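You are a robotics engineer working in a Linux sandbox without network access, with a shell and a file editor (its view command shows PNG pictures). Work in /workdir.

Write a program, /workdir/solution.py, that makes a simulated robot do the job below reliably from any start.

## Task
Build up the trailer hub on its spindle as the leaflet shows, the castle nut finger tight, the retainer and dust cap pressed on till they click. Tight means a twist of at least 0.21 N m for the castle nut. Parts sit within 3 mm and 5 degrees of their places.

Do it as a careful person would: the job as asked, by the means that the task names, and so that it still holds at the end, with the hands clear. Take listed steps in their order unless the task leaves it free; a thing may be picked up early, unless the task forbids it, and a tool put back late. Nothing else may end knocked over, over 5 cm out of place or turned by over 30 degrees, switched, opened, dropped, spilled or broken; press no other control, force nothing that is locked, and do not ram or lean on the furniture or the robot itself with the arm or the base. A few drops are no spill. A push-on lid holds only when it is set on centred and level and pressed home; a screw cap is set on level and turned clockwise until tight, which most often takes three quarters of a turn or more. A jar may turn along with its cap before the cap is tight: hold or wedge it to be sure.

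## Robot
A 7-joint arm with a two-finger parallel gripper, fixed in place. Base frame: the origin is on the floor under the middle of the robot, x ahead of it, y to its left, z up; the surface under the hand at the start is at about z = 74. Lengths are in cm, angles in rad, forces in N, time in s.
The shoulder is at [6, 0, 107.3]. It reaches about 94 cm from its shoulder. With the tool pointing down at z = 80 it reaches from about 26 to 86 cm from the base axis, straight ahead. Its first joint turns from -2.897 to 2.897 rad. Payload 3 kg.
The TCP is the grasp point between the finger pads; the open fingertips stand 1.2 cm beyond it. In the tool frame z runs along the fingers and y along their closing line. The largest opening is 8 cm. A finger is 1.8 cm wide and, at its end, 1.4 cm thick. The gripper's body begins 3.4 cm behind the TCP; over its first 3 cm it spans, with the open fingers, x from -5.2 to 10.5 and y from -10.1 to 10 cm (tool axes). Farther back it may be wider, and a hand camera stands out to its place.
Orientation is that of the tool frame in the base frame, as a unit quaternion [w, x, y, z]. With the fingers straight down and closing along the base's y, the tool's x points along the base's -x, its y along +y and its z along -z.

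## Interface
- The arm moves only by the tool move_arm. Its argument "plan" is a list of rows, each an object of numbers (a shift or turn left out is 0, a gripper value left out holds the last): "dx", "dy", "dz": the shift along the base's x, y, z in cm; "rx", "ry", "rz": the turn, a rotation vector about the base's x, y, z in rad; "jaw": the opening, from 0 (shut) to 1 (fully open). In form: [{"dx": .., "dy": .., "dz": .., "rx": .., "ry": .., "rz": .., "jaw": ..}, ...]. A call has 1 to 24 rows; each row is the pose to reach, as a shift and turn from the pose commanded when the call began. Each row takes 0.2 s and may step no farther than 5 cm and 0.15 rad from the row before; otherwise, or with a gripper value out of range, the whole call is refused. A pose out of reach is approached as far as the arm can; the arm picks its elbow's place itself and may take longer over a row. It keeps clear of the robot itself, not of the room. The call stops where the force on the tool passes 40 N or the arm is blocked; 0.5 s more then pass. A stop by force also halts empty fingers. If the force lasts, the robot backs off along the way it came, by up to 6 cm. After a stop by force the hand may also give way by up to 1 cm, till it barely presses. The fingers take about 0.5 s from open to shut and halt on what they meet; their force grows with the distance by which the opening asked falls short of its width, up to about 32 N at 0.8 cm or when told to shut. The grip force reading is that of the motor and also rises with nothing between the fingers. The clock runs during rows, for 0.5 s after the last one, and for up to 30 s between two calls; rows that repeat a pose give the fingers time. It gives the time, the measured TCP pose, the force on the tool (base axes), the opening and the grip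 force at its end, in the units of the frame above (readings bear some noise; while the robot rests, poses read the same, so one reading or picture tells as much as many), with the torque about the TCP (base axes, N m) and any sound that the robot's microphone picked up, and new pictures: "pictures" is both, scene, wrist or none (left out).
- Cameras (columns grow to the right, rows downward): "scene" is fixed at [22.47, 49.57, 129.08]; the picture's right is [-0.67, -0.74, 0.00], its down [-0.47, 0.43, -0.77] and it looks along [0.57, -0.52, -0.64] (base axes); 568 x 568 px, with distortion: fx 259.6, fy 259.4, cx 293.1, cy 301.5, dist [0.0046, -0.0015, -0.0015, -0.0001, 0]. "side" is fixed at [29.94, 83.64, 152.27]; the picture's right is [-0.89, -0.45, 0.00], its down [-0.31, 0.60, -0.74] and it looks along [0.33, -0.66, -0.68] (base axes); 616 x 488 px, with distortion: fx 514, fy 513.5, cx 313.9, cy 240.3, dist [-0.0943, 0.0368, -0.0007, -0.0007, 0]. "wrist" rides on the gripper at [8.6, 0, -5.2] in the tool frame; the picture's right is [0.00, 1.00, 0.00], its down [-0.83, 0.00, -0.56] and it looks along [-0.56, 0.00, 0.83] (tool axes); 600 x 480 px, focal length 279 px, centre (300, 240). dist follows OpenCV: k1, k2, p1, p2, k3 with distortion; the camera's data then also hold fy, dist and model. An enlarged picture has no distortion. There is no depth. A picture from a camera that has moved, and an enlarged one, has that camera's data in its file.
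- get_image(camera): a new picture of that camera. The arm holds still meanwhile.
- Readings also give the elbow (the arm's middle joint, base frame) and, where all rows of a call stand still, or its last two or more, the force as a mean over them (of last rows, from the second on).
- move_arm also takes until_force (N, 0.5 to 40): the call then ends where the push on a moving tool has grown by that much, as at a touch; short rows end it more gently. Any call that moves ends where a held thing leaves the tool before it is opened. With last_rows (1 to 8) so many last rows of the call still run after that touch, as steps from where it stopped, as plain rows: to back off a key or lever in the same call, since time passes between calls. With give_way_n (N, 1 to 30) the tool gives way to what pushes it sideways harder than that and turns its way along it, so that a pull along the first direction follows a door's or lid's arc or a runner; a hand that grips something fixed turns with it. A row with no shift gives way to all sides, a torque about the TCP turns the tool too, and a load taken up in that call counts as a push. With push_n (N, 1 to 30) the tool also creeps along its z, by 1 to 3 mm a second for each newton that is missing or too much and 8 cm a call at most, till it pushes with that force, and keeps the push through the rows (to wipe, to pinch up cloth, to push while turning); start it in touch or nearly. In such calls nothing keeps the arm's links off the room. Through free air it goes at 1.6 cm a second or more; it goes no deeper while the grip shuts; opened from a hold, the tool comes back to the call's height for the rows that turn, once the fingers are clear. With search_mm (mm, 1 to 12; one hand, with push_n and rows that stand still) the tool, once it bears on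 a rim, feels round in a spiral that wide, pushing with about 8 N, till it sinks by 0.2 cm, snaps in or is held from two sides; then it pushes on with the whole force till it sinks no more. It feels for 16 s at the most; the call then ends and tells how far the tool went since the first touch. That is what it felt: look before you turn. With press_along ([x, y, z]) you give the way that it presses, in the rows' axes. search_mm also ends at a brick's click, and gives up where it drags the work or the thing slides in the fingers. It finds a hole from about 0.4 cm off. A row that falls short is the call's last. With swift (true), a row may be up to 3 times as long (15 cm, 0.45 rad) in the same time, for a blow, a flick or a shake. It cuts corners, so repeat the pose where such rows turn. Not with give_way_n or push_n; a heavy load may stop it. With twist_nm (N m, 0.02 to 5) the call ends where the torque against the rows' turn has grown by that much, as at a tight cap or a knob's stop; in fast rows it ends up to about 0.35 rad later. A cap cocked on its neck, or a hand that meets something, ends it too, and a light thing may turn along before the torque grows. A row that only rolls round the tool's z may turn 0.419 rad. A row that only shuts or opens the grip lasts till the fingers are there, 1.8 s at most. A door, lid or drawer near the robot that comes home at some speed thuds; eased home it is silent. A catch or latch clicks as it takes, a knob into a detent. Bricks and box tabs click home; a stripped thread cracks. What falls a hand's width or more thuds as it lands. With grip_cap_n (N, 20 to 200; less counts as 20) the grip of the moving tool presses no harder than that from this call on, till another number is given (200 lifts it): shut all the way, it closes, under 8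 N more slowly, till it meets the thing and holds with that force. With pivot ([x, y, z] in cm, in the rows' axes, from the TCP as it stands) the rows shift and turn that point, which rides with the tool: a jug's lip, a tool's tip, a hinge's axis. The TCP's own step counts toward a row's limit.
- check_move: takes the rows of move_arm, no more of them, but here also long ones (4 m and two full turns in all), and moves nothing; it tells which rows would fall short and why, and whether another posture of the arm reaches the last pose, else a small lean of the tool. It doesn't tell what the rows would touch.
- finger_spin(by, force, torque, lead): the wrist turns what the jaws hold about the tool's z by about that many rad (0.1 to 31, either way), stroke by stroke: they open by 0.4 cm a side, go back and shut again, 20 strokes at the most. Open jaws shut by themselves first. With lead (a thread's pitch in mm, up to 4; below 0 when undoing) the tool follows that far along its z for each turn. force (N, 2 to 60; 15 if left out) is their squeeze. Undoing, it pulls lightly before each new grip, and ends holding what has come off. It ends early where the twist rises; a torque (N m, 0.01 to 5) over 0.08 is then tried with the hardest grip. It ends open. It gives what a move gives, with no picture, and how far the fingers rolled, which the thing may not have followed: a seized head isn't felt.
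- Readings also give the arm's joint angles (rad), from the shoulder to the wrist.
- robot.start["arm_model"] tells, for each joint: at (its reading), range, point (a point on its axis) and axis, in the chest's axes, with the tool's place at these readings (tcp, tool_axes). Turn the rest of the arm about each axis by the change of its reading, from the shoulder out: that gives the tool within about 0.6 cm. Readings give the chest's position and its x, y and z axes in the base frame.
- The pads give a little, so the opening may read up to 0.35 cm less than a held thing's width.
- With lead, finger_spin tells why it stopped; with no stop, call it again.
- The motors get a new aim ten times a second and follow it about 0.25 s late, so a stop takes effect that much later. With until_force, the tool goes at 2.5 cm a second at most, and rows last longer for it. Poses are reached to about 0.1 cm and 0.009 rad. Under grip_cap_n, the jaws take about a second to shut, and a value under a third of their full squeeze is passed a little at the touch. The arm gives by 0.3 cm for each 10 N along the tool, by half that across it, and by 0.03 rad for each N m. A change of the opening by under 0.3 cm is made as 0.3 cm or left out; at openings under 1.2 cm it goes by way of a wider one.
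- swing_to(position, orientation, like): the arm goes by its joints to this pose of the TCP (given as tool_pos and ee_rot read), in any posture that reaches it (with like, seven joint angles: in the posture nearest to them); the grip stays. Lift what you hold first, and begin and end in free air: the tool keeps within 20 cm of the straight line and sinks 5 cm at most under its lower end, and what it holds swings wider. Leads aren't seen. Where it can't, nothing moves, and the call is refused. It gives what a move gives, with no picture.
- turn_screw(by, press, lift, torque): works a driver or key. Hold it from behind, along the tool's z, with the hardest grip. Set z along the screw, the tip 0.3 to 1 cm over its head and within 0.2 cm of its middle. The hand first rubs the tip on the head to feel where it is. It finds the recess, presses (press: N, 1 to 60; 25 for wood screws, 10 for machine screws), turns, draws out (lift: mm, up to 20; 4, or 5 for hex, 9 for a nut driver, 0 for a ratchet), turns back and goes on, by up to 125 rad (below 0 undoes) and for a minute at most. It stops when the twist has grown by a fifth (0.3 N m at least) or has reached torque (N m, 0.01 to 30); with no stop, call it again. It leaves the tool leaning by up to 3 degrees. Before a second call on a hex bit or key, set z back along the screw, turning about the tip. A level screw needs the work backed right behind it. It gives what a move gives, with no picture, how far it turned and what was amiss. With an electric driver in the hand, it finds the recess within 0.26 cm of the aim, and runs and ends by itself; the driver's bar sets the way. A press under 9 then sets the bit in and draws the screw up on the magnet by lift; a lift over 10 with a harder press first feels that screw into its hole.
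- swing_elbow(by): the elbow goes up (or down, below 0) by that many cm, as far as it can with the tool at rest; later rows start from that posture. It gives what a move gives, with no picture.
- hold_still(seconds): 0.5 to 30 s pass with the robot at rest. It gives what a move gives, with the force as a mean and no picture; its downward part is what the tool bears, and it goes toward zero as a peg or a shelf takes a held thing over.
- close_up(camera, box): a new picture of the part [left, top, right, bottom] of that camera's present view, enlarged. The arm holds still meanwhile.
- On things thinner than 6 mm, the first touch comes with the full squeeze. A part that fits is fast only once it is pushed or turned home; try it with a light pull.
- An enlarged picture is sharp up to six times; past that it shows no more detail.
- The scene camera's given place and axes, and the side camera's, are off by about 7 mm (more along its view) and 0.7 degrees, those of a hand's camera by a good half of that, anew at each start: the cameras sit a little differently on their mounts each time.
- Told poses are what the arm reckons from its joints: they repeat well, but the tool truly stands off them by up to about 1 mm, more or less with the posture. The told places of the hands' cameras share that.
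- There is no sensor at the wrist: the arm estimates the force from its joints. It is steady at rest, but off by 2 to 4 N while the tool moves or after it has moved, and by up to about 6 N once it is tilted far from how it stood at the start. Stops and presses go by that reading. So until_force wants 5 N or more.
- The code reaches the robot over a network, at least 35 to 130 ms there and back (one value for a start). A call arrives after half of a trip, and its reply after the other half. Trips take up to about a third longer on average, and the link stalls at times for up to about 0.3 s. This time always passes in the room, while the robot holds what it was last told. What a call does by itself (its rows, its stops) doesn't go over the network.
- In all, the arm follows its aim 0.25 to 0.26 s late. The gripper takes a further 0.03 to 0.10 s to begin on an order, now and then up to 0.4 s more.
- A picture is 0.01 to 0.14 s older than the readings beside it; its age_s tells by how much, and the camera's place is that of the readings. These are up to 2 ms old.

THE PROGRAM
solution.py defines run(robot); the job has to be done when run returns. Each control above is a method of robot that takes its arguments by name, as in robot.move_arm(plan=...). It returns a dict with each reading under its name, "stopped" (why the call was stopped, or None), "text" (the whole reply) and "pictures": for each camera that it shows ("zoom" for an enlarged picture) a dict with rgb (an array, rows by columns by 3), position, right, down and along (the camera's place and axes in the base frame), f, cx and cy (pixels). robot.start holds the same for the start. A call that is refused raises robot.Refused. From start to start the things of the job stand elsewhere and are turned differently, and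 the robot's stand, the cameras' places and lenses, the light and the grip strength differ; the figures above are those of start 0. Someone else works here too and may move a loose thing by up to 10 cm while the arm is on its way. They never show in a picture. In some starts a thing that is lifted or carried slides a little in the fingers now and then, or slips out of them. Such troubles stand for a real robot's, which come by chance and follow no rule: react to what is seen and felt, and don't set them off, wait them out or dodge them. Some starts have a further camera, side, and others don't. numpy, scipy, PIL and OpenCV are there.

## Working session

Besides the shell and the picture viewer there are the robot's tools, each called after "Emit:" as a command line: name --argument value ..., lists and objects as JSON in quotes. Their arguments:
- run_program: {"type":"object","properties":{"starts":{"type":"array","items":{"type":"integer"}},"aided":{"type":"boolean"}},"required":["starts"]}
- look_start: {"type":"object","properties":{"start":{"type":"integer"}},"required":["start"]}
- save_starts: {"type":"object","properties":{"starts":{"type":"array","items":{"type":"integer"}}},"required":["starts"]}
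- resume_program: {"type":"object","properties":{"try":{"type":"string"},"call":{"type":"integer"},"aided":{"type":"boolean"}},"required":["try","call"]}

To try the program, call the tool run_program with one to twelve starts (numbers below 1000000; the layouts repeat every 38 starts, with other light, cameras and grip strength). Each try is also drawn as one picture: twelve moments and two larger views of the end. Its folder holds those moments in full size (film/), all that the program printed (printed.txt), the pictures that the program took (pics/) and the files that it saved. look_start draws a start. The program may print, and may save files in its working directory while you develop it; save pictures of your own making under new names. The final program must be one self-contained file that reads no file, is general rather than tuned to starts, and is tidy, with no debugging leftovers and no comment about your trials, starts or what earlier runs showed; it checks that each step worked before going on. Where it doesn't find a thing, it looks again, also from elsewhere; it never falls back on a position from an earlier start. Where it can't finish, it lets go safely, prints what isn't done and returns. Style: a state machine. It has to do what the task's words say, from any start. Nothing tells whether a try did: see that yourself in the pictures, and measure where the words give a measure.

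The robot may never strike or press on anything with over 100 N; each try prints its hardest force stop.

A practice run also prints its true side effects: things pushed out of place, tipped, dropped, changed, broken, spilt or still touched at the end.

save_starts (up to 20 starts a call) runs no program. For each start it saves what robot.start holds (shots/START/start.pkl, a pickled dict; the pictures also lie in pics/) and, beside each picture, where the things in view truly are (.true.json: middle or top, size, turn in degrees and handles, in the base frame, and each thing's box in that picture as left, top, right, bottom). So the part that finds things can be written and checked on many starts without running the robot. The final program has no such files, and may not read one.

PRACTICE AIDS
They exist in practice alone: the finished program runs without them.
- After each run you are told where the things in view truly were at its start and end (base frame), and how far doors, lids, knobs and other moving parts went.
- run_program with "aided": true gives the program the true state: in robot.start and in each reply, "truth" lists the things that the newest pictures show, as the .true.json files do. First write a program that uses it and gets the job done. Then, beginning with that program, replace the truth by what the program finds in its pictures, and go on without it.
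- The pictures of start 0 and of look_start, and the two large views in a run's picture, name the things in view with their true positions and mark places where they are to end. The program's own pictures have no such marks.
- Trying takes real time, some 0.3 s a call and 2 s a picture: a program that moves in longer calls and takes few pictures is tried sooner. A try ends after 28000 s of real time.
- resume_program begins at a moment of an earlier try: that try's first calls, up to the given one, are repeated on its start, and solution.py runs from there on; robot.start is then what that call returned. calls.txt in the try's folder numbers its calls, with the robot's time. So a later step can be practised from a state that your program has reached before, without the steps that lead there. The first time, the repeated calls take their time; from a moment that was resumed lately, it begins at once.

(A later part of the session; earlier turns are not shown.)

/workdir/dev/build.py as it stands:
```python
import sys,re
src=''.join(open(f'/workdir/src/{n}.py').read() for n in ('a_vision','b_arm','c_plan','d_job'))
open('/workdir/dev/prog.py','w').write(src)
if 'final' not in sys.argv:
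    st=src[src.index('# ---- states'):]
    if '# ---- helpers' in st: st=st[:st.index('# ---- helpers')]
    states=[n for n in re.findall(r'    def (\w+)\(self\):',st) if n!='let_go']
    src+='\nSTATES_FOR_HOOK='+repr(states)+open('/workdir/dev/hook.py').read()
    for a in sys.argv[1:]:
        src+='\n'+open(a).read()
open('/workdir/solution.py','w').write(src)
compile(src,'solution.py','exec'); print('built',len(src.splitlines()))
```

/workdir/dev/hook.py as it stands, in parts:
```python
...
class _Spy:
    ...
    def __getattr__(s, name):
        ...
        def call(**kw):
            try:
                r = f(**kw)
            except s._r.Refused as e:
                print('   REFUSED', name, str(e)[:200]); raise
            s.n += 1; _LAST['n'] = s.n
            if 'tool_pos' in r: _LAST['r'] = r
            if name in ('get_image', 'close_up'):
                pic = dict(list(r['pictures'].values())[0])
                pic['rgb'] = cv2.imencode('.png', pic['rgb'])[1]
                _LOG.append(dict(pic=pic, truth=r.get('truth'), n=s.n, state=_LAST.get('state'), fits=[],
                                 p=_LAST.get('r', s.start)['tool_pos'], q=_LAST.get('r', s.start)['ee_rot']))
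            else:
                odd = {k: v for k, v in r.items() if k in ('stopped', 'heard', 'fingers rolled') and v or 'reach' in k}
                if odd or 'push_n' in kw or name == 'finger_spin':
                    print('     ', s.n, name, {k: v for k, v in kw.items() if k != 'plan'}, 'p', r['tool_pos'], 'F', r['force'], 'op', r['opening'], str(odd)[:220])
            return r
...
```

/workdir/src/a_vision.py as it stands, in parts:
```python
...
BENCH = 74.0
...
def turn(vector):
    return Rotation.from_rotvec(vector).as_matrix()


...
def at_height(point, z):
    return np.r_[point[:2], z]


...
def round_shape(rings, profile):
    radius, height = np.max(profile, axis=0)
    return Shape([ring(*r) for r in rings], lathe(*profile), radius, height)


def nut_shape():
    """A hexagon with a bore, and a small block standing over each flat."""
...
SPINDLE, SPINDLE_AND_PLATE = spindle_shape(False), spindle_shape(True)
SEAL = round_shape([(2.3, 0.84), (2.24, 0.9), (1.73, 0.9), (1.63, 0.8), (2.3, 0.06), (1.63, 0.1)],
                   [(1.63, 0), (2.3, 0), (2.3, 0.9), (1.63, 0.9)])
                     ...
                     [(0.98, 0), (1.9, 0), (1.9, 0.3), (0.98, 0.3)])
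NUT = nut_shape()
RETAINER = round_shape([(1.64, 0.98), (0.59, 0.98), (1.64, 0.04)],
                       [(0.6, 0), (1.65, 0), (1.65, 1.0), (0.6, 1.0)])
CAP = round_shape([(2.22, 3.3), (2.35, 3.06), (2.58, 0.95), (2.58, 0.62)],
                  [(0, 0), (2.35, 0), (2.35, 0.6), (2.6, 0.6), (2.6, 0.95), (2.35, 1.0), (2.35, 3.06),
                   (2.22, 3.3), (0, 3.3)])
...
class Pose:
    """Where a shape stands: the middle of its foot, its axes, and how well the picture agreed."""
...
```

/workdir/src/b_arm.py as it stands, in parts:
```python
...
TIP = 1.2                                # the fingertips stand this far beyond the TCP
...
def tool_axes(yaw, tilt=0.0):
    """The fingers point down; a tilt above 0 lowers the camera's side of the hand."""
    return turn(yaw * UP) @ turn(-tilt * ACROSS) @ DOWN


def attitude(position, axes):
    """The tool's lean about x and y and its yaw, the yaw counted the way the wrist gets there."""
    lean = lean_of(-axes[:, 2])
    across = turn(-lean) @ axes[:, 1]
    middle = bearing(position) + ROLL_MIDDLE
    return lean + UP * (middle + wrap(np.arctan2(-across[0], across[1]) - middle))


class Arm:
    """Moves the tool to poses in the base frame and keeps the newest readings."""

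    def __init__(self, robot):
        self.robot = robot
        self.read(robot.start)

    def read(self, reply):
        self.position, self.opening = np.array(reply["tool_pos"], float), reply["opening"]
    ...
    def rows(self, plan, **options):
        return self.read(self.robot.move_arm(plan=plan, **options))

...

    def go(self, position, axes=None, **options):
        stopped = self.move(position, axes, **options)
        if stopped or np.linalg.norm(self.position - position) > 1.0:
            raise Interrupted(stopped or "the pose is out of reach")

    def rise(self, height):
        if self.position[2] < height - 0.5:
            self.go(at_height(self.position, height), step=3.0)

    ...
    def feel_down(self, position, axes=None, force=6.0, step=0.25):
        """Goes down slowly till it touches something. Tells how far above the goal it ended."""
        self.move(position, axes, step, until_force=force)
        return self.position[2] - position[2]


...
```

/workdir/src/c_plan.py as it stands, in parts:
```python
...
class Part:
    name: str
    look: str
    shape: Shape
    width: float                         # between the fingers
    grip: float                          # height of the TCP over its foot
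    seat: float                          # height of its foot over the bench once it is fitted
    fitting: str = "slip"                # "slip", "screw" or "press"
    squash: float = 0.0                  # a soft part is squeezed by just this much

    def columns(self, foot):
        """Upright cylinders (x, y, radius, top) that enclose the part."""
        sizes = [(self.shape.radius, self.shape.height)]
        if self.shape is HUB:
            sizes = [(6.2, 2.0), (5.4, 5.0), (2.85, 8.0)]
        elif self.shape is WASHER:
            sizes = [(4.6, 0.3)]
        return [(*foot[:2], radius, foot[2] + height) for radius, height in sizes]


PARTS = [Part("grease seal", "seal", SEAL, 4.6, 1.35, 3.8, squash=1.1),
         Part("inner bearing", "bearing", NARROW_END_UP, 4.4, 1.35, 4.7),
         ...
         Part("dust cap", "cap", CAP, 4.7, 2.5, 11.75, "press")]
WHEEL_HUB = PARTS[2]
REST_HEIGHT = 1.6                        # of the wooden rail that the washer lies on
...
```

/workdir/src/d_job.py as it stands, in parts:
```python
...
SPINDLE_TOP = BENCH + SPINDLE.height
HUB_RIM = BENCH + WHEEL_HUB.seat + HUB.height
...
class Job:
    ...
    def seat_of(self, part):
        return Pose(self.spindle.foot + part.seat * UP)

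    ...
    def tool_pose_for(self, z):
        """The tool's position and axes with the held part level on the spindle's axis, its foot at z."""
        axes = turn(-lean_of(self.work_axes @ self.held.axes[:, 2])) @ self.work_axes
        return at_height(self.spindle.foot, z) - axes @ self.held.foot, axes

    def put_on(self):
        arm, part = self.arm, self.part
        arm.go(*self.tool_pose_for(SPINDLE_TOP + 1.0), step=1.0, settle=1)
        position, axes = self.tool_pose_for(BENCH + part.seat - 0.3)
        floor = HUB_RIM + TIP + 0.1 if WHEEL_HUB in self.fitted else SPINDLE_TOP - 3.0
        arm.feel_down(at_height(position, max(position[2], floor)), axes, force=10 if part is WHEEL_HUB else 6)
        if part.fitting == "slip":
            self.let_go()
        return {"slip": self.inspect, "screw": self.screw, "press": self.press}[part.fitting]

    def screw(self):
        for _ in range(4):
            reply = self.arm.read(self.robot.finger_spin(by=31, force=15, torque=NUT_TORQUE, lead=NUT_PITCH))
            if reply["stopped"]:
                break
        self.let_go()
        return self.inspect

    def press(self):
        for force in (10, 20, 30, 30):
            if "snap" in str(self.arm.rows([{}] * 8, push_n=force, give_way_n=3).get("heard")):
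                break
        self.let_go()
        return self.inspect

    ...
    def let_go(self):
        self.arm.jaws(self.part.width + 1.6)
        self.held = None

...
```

View /tmp/m1.png

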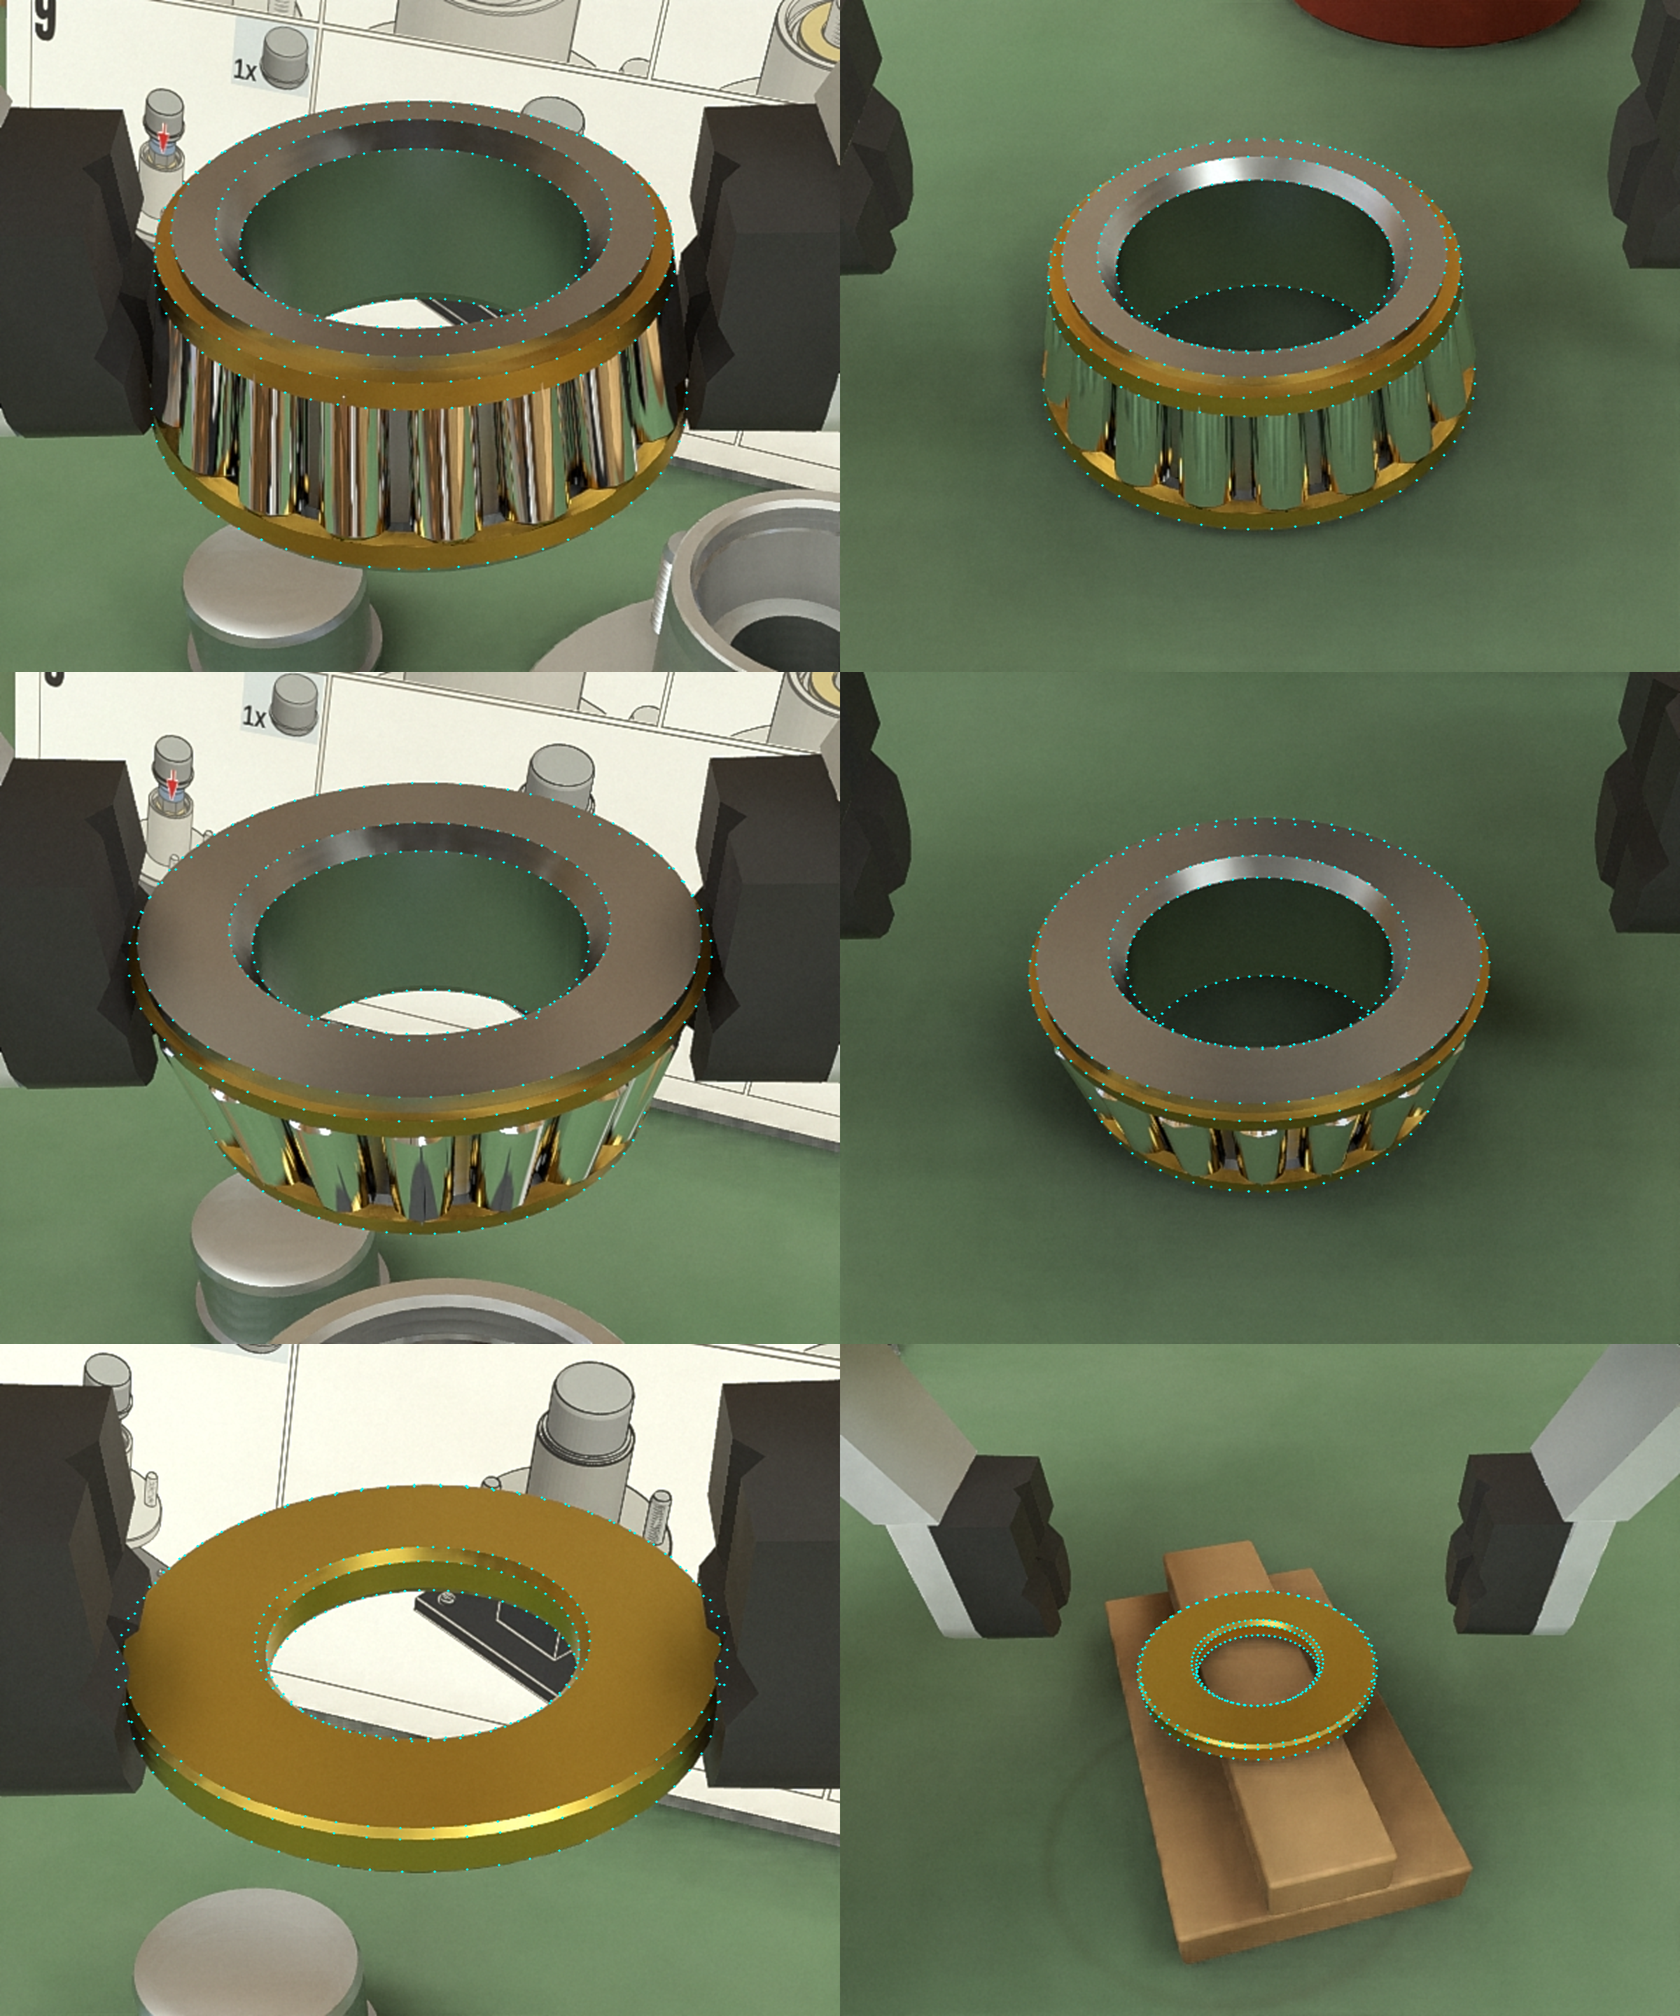

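```bash
cd /workdir && python - <<'EOF'
s=open('src/a_vision.py').read()
i=s.index("SEAL = round_shape"); j=s.index("NUT = nut_shape()")
s=s[:i]+'''SEAL = round_shape([(2.287, 0.836), (2.226, 0.897), (1.724, 0.897), (1.622, 0.795), (2.284, 0.046), (1.644, 0.085)],
                   [(1.63, 0), (2.3, 0), (2.3, 0.9), (1.63, 0.9)])
BEARING_BORE = [(1.418, 1.497), (1.27, 1.345), (1.317, 0.077)]
NARROW_END_UP = round_shape([*BEARING_BORE, (1.87, 1.4), (1.73, 1.496), (1.905, 1.23), (2.17, 0.116)],
                            [(1.28, 0), (2.2, 0), (2.2, 0.2), (1.88, 1.4), (1.76, 1.5), (1.42, 1.5), (1.28, 1.35)])
WIDE_END_UP = round_shape([*BEARING_BORE, (2.187, 1.376), (2.093, 1.493), (1.868, 0.092)],
                          [(1.28, 0), (1.88, 0), (2.2, 1.3), (2.2, 1.4), (2.09, 1.5), (1.42, 1.5), (1.28, 1.35)])
HUB = round_shape([(2.85, 7.956), (2.786, 8.0), (2.485, 8.0), (2.392, 7.866), (6.189, 2.036)],
                  [(2.4, 0), (3.0, 0), (3.0, 1.2), (6.2, 1.2), (6.2, 2.0), (2.85, 2.0), (2.85, 8.0), (2.4, 8.0)])
WASHER = round_shape([(1.893, 0.263), (1.843, 0.3), (1.038, 0.3), (0.975, 0.24), (1.877, 0.03), (0.994, 0.03)],
                     [(0.98, 0), (1.9, 0), (1.9, 0.3), (0.98, 0.3)])
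'''+s[j:]
open('src/a_vision.py','w').write(s)

s=open('src/b_arm.py').read()
i=s.index("class Arm:"); j=s.index("    def go(self")
s=s[:i]+'''def axes_of(attitude):
    return turn(attitude * [1, 1, 0]) @ tool_axes(attitude[2])


class Arm:
    """Moves the tool to poses in the base frame and keeps the newest readings."""

    def __init__(self, robot):
        self.robot = robot
        self.read(robot.start)

    def read(self, reply, aim=None):
        """Takes in a reply. aim is the commanded position and attitude, if the call ran as planned.
        Rows count from the commanded pose, so that is followed here, evened out against the readings."""
        self.position, self.opening = np.array(reply["tool_pos"], float), reply["opening"]
        self.axes = Rotation.from_quat(np.roll(reply["ee_rot"], -1)).as_matrix()
        reached = np.r_[self.position, attitude(self.position, self.axes)]
        if aim is None or reply["stopped"] or np.abs(reached - aim).max() > 0.35:
            self.aim, self.readings = reached, 1
        else:
            self.readings = min(self.readings + 1, 5)
            self.aim = aim + (reached - aim) / self.readings
        return reply

    @property
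    def pose(self):
        return Pose(self.position, self.axes)

    def jaws(self, opening):
        self.read(self.robot.move_arm(plan=[{"jaw": float(np.clip(opening / 8, 0, 1))}]), self.aim)

    def push(self, force, rows=8):
        """Presses along the fingers, giving way to the sides. Tells whether something was heard."""
        return bool(self.read(self.robot.move_arm(plan=[{}] * rows, push_n=force, give_way_n=3)).get("heard"))

    def follow(self, aims, **options):
        """Runs through these positions and attitudes in one call. Tells what stopped it, or None."""
        plan = []
        for aim in aims:
            rotation = Rotation.from_matrix(axes_of(aim[3:]) @ axes_of(self.aim[3:]).T).as_rotvec()
            row = np.r_[aim[:3] - self.aim[:3], rotation]
            plan.append(dict(zip(("dx", "dy", "dz", "rx", "ry", "rz"), map(float, row))))
        return self.read(self.robot.move_arm(plan=plan, **options), aims[-1])["stopped"]

    def move(self, position, axes=None, step=4.5, settle=0, **options):
        """Goes straight to the pose. Tells what stopped it on the way, or None."""
        goal = np.r_[position, attitude(position, axes_of(self.aim[3:]) if axes is None else axes)]
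        for _ in range(12):
            way = goal - self.aim
            count = int(max(np.linalg.norm(way[:3]) / step, (np.linalg.norm(way[3:5]) + abs(way[5])) / 0.14)) + 1
            aims = [self.aim + way * k / count for k in range(1, count + 1)]
            if count <= 20:
                return self.follow(aims + [goal] * settle, **options)
            stopped = self.follow(aims[:20], **options)
            if stopped:
                return stopped
        return "the arm doesn't get on"

'''+s[j:]
s=s.replace('''        if self.position[2] < height - 0.5:
            self.go(at_height(self.position, height), step=3.0)''','''        if self.position[2] < height - 0.5:
            self.go(at_height(self.aim, height), step=3.0)''')
open('src/b_arm.py','w').write(s)

s=open('src/d_job.py').read()
i=s.index("    def put_on(self):"); j=s.index("    def screw(self):")
s=s[:i]+'''    def put_on(self):
        """Lowers the part over the spindle as far as the hand can follow, or till it bears."""
        arm, part = self.arm, self.part
        top = max([SPINDLE_TOP] + [self.seat_of(other).foot[2] + other.shape.height for other in self.fitted])
        arm.go(*self.tool_pose_for(top + 0.8), step=1.0, settle=1)
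        position, axes = self.tool_pose_for(BENCH + part.touch)
        floor = HUB_RIM + TIP + 0.1 if WHEEL_HUB in self.fitted else SPINDLE_TOP - 3.0
        goal = at_height(position, max(position[2] - 0.5, floor))
        for force in (7, 11, 15):
            arm.feel_down(goal, axes, force)
            if arm.position[2] < max(position[2], floor) + 0.25:
                return {"slip": self.release, "screw": self.screw, "press": self.press}[part.fitting]
        return self.carry

    def release(self):
        self.let_go()
        return self.inspect

'''+s[j:]
s=s.replace('''            if "snap" in str(self.arm.rows([{}] * 8, push_n=force, give_way_n=3).get("heard")):''','''            if self.arm.push(force):''')
s=s.replace("self.arm.jaws(self.part.width + 1.6)","self.arm.jaws(self.part.width + 2.3)")
open('src/d_job.py','w').write(s)

s=open('src/c_plan.py').read()
s=s.replace('''    fitting: str = "slip" ''','''    touch: float                         # and where it first bears when it is lowered
    fitting: str = "slip" ''')
i=s.index("PARTS = ["); j=s.index("WHEEL_HUB =")
s=s[:i]+'''PARTS = [Part("grease seal", "seal", SEAL, 4.6, 1.35, 3.8, 3.8, squash=1.1),
         Part("inner bearing", "bearing", NARROW_END_UP, 4.4, 1.35, 4.7, 4.7),
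         Part("wheel hub", "hub", HUB, 5.7, 6.8, 4.35, 4.35),
         Part("outer bearing", "bearing", WIDE_END_UP, 4.4, 1.8, 10.2, 10.2),
         Part("spindle washer", "washer", WASHER, 3.8, 0.95, 11.7, 11.7),
         Part("castle nut", "nut", NUT, 2.9, 1.8, 12.0, 13.0, "screw"),
         Part("nut retainer", "retainer", RETAINER, 3.3, 1.35, 13.5, 13.8, "press"),
         Part("dust cap", "cap", CAP, 4.7, 2.5, 11.75, 12.2, "press")]
'''+s[j:]
open('src/c_plan.py','w').write(s)
EOF
sed -i 's/str(odd)\[:220\]/str(odd)[:90]/' dev/hook.py; python dev/build.py
```

```text
built 1135
```

Emit:
run_program --starts '[0]' --aided true

```text
start 0: the program ran to its end; ended at 497 s after 260 calls; force stops 0; side effects: none; picture: runs/016_start0/film.png
truly, at the start (base frame, cm): grease seal middle [65.9, 40.1, 74.4], turned -76.0 degrees; taper bearing middle [54.8, 38.3, 74.7], turned -135.0 degrees; wheel hub middle [78.3, 21.4, 78.0], turned 174.0 degrees; taper bearing middle [53.0, 20.4, 74.8], turned 64.0 degrees; spindle washer middle [68.8, 8.2, 75.7], turned 73.0 degrees; castle nut middle [72.2, 47.2, 74.9], turned 79.0 degrees; nut retainer middle [51.6, 10.5, 74.5], turned 12.0 degrees; dust cap middle [79.3, 34.3, 75.6], turned 13.0 degrees
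truly, at the end (base frame, cm): grease seal middle [68.0, 25.0, 78.2], turned -116.0 degrees; taper bearing middle [68.0, 25.0, 79.5], turned -157.0 degrees; wheel hub middle [68.0, 25.0, 82.4], turned 164.0 degrees; taper bearing middle [68.0, 25.0, 85.0], turned 71.0 degrees; spindle washer middle [67.9, 25.0, 85.9], turned 127.0 degrees; castle nut middle [68.0, 25.0, 86.9], turned -83.0 degrees; nut retainer middle [68.0, 25.0, 88.0], turned 20.0 degrees; dust cap middle [79.3, 34.3, 75.6], turned 13.0 degrees
  109.98] op 5.6
    fit[64] RETAINER [51.55 10.51 74.  ] tilt 0.0 m 0.99 s 0.73 err [-0.05  0.01  0.  ] true tilt 0
    grasp yaw 0.00 tilt 0.0 shift [-0.   -0.    1.35] room 5.2
[221] t=450.5 grip nut retainer p [51.61 10.55 82.32] op 5.31
    fit[65] RETAINER [51.5  10.49 74.  ] tilt 0.0 m 0.51 s 0.66 err [-0.1  -0.01  0.  ] true tilt 0
[227] t=458.7 carry nut retainer p [51.48 10.48 77.32] op 3.21 held [0.02 0.   1.31] [ 0.  0. -1.]
    fit[66] RETAINER [68.11 25.05 91.69] tilt 0.1 m 0.82 s 0.58 err [ 0.01  0.05 -0.11] true tilt 0
[230] t=462.5 put_on nut retainer p [68.06 25.02 93.1 ] op 3.21 held [-0.05  0.01  1.41] [-0.  0. -1.]
[232] t=466.2 press nut retainer p [68.   25.01 88.91] op 3.21 held [-0.05  0.01  1.41] [-0.  0. -1.]
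      233 move_arm {'push_n': 10, 'give_way_n': 3} p [68.0, 25.0, 88.9] F [-1.1, 0.3, 10.4] op 3.21 {}
      234 move_arm {'push_n': 20, 'give_way_n': 3} p [67.99, 25.03, 88.8] F [-1.0, -0.4, 19.6] op 3.21 {}
      235 move_arm {'push_n': 30, 'give_way_n': 3} p [67.92, 24.99, 88.71] F [1.2, -0.4, 29.0] op 3.21 {'heard': 'snap'}
[236] t=474.2 inspect nut retainer p [67.99 25.03 88.66] op 5.6
   !! Interrupted the pose is out of reach
[237] t=475.2 recover nut retainer p [67.59 24.84 91.28] op 5.6
[239] t=476.9 survey nut retainer p [67.57 24.82 93.1 ] op 5.6
    fit[68] RETAINER [85.25 24.54 74.  ] tilt 0.0 m 0.32 s 0.22 err [ 17.25  -0.46 -13.5 ] true tilt 0
    fit[69] RETAINER [85.2  24.55 74.  ] tilt 0.0 m 0.27 s 0.21 err [ 17.2   -0.45 -13.5 ] true tilt 0
    fit[70] RETAINER [85.08 26.11 74.  ] tilt 0.0 m 0.25 s 0.15 err [ 17.08   1.11 -13.5 ] true tilt 0
    fit[72] RETAINER [75.48 24.94 74.  ] tilt 0.0 m 0.00 s 0.00 err [  7.48  -0.06 -13.5 ] true tilt 0
    fit[72] RETAINER [75.13 24.93 74.8 ] tilt 0.0 m 0.00 s 0.00 err [  7.13  -0.07 -12.7 ] true tilt 0
    fit[74] RETAINER [78.38 14.25 74.  ] tilt 0.0 m 0.32 s 0.27 err [ 10.38 -10.75 -13.5 ] true tilt 0
    fit[75] RETAINER [77.62 13.73 74.  ] tilt 0.0 m 0.24 s 0.17 err [  9.62 -11.27 -13.5 ] true tilt 0
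    fit[76] RETAINER [77.89 17.38 74.  ] tilt 0.0 m 0.30 s 0.16 err [  9.89  -7.62 -13.5 ] true tilt 0
    fit[78] RETAINER [78.46 36.8  74.  ] tilt 0.0 m 0.22 s 0.26 err [ 10.46  11.8  -13.5 ] true tilt 0
    fit[79] RETAINER [74.65 35.77 74.  ] tilt 0.0 m 0.49 s 0.23 err [  6.65  10.77 -13.5 ] true tilt 0
   !! GiveUp the nut retainer wasn't found
Stopped: the nut retainer wasn't found. Not fitted: nut retainer, dust cap.
END t 496.9 calls 260 pictures 82 cpu 32
```

```bash
cd /workdir && grep -n -A22 'carry castle' runs/016_start0/printed.txt | cut -c1-210 | head -14; cat > dev/o_t.py <<'EOF'
def run(robot):
    def sh(t,r): print(t,r['time'],r['tool_pos'],r['ee_rot'],r['force'],r['opening'],r['stopped'],r['text'][:330].replace('\n',' | ') if t in('jaw','up') else '')
    sh('start',robot.start)
    sh('push',robot.move_arm(plan=[{}]*8,push_n=30,give_way_n=3))
    sh('jaw',robot.move_arm(plan=[{'jaw':0.7}]))
    sh('hold',robot.hold_still(seconds=1))
    sh('zero',robot.move_arm(plan=[{}]))
    sh('up',robot.move_arm(plan=[{'dz':2},{'dz':4}]))
    sh('hold',robot.hold_still(seconds=1))
EOF
python dev/build.py dev/o_t.py
```

```text
113:[170] t=245.6 carry castle nut p [60.44 47.03 77.78] op 2.8 held [0.01 0.   1.82] [-0.  0. -1.]
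114-    fit[49] NUT [68.13 24.95 91.29] tilt 0.4 m 0.64 s 0.33 err [-0.07 -0.05 -0.01] true tilt 0
115-[173] t=249.7 put_on castle nut p [68.08 24.98 93.11] op 2.8 held [-0.04 -0.04  1.82] [-0.   -0.01 -1.  ]
116-      175 move_arm {'until_force': 7} p [68.04, 25.05, 88.88] F [0.8, -0.5, 0.4] op 2.81 {'stopped': "stopped in row 6: the force on the tool changed by as much as was asked; the 
117-[175] t=253.8 screw castle nut p [68.04 25.05 88.88] op 2.81 held [-0.04 -0.04  1.82] [-0.   -0.01 -1.  ]
118-      176 finger_spin {'by': 31, 'force': 15, 'torque': 0.35, 'lead': 1.5} p [68.02, 25.03, 88.58] F [0.7, -0.4, 0.0] op 4.41 {'fingers rolled': 17.977}
119-      177 finger_spin {'by': 31, 'force': 15, 'torque': 0.35, 'lead': 1.5} p [68.01, 24.94, 88.18] F [1.6, 0.4, -0.8] op 4.4 {'fingers rolled': 15.533}
120-      178 finger_spin {'by': 31, 'force': 15, 'torque': 0.35, 'lead': 1.5} p [68.0, 24.98, 88.19] F [1.4, -1.0, 0.4] op 4.4 {'stopped': 'the twist at the wrist rose to the torque asked for', 'fingers rolled
121-[179] t=395.6 inspect castle nut p [68.   24.98 88.2 ] op 5.19
122-    fit[50] NUT [68.03 25.01 85.98] tilt 0.1 m 0.91 s 0.50 err [ 0.02  0.01 -0.02] true tilt 0
123-[182] t=398.8 survey castle nut p [68.08 25.1  94.08] op 5.19
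124-[184] t=401.8 choose castle nut p [ 44.04  25.   110.01] op 5.19
125-[184] t=401.8 approach nut retainer p [ 44.04  25.   110.01] op 5.19
126-    fit[52] RETAINER [51.55 10.51 74.  ] tilt 0.0 m 0.99 s 0.75 err [-0.05  0.01  0.  ] true tilt 0
built 1145
```

Emit:
resume_program --try "016_start0" --call 234 --aided true

```text
start 0: the program ran to its end; ended at 479 s after 6 calls; force stops 0; side effects: none; picture: runs/017_start0/film.png
truly, at the start (base frame, cm): grease seal middle [65.9, 40.1, 74.4], turned -76.0 degrees; taper bearing middle [54.8, 38.3, 74.7], turned -135.0 degrees; wheel hub middle [78.3, 21.4, 78.0], turned 174.0 degrees; taper bearing middle [53.0, 20.4, 74.8], turned 64.0 degrees; spindle washer middle [68.8, 8.2, 75.7], turned 73.0 degrees; castle nut middle [72.2, 47.2, 74.9], turned 79.0 degrees; nut retainer middle [51.6, 10.5, 74.5], turned 12.0 degrees; dust cap middle [79.3, 34.3, 75.6], turned 13.0 degrees
truly, at the end (base frame, cm): grease seal middle [68.0, 25.0, 78.2], turned -116.0 degrees; taper bearing middle [68.0, 25.0, 79.5], turned -157.0 degrees; wheel hub middle [68.0, 25.0, 82.4], turned 164.0 degrees; taper bearing middle [68.0, 25.0, 85.0], turned 71.0 degrees; spindle washer middle [67.9, 25.0, 85.9], turned 127.0 degrees; castle nut middle [68.0, 25.0, 86.9], turned -83.0 degrees; nut retainer middle [68.0, 25.0, 88.0], turned 20.0 degrees; dust cap middle [79.3, 34.3, 75.6], turned 13.0 degrees; washer rest middle [68.8, 8.2, 74.8], turned -17.0 degrees; leaflet middle [100.6, 30.0, 87.3], turned -90.0 degrees
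start 470.6 [67.99, 25.02, 88.82] [0.006, -0.188, 0.982, 0.002] [-1.0, -0.4, 19.6] 3.21 None 
push 472.8 [67.93, 24.98, 88.71] [0.01, -0.188, 0.982, 0.002] [1.2, -0.4, 29.0] 3.21 None 
jaw 474.2 [68.0, 25.04, 88.64] [0.009, -0.187, 0.982, 0.002] [0.0, -1.3, 0.1] 5.6 None time: 474.2 | tool_pos: [68.0, 25.04, 88.64] | ee_rot: [0.009, -0.187, 0.982, 0.002] | force: [0.0, -1.3, 0.1] | mean force: [0.37, -0.84, 0.14] | wrist_torque: [0.24, -0.06, 0.01] | opening: 5.6 | gripper_force: 0.1 | joint angles: [0.33, 0.572, 0.059, 1.752, -0.045, 0.799, 0.033] | elbow: [28.59, 8.29, 129.42] | joints allow a turn about the tool
hold 475.8 [68.0, 25.04, 88.65] [0.009, -0.187, 0.982, 0.002] [0.0, -1.1, 0.2] 5.6 None 
zero 476.6 [68.0, 25.04, 88.65] [0.009, -0.187, 0.982, 0.002] [0.0, -1.2, 0.1] 5.6 None 
up 477.5 [67.52, 24.82, 90.88] [0.002, -0.192, 0.981, 0.0] [1.2, 0.1, -1.3] 5.6 None time: 477.5 | tool_pos: [67.52, 24.82, 90.88] | ee_rot: [0.002, -0.192, 0.981, 0.0] | force: [1.2, 0.1, -1.3] | wrist_torque: [0.18, 0.04, 0.03] | opening: 5.6 | gripper_force: 0.0 | joint angles: [0.326, 0.529, 0.063, 1.756, -0.044, 0.853, 0.026] | elbow: [27.7, 7.89, 130.38] | joints allow a turn about the tool's z of: [2.618, -4.189] | chest pos
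hold 479.1 [67.54, 24.83, 90.87] [0.002, -0.191, 0.982, 0.0] [1.2, 0.0, -1.3] 5.6 None
```

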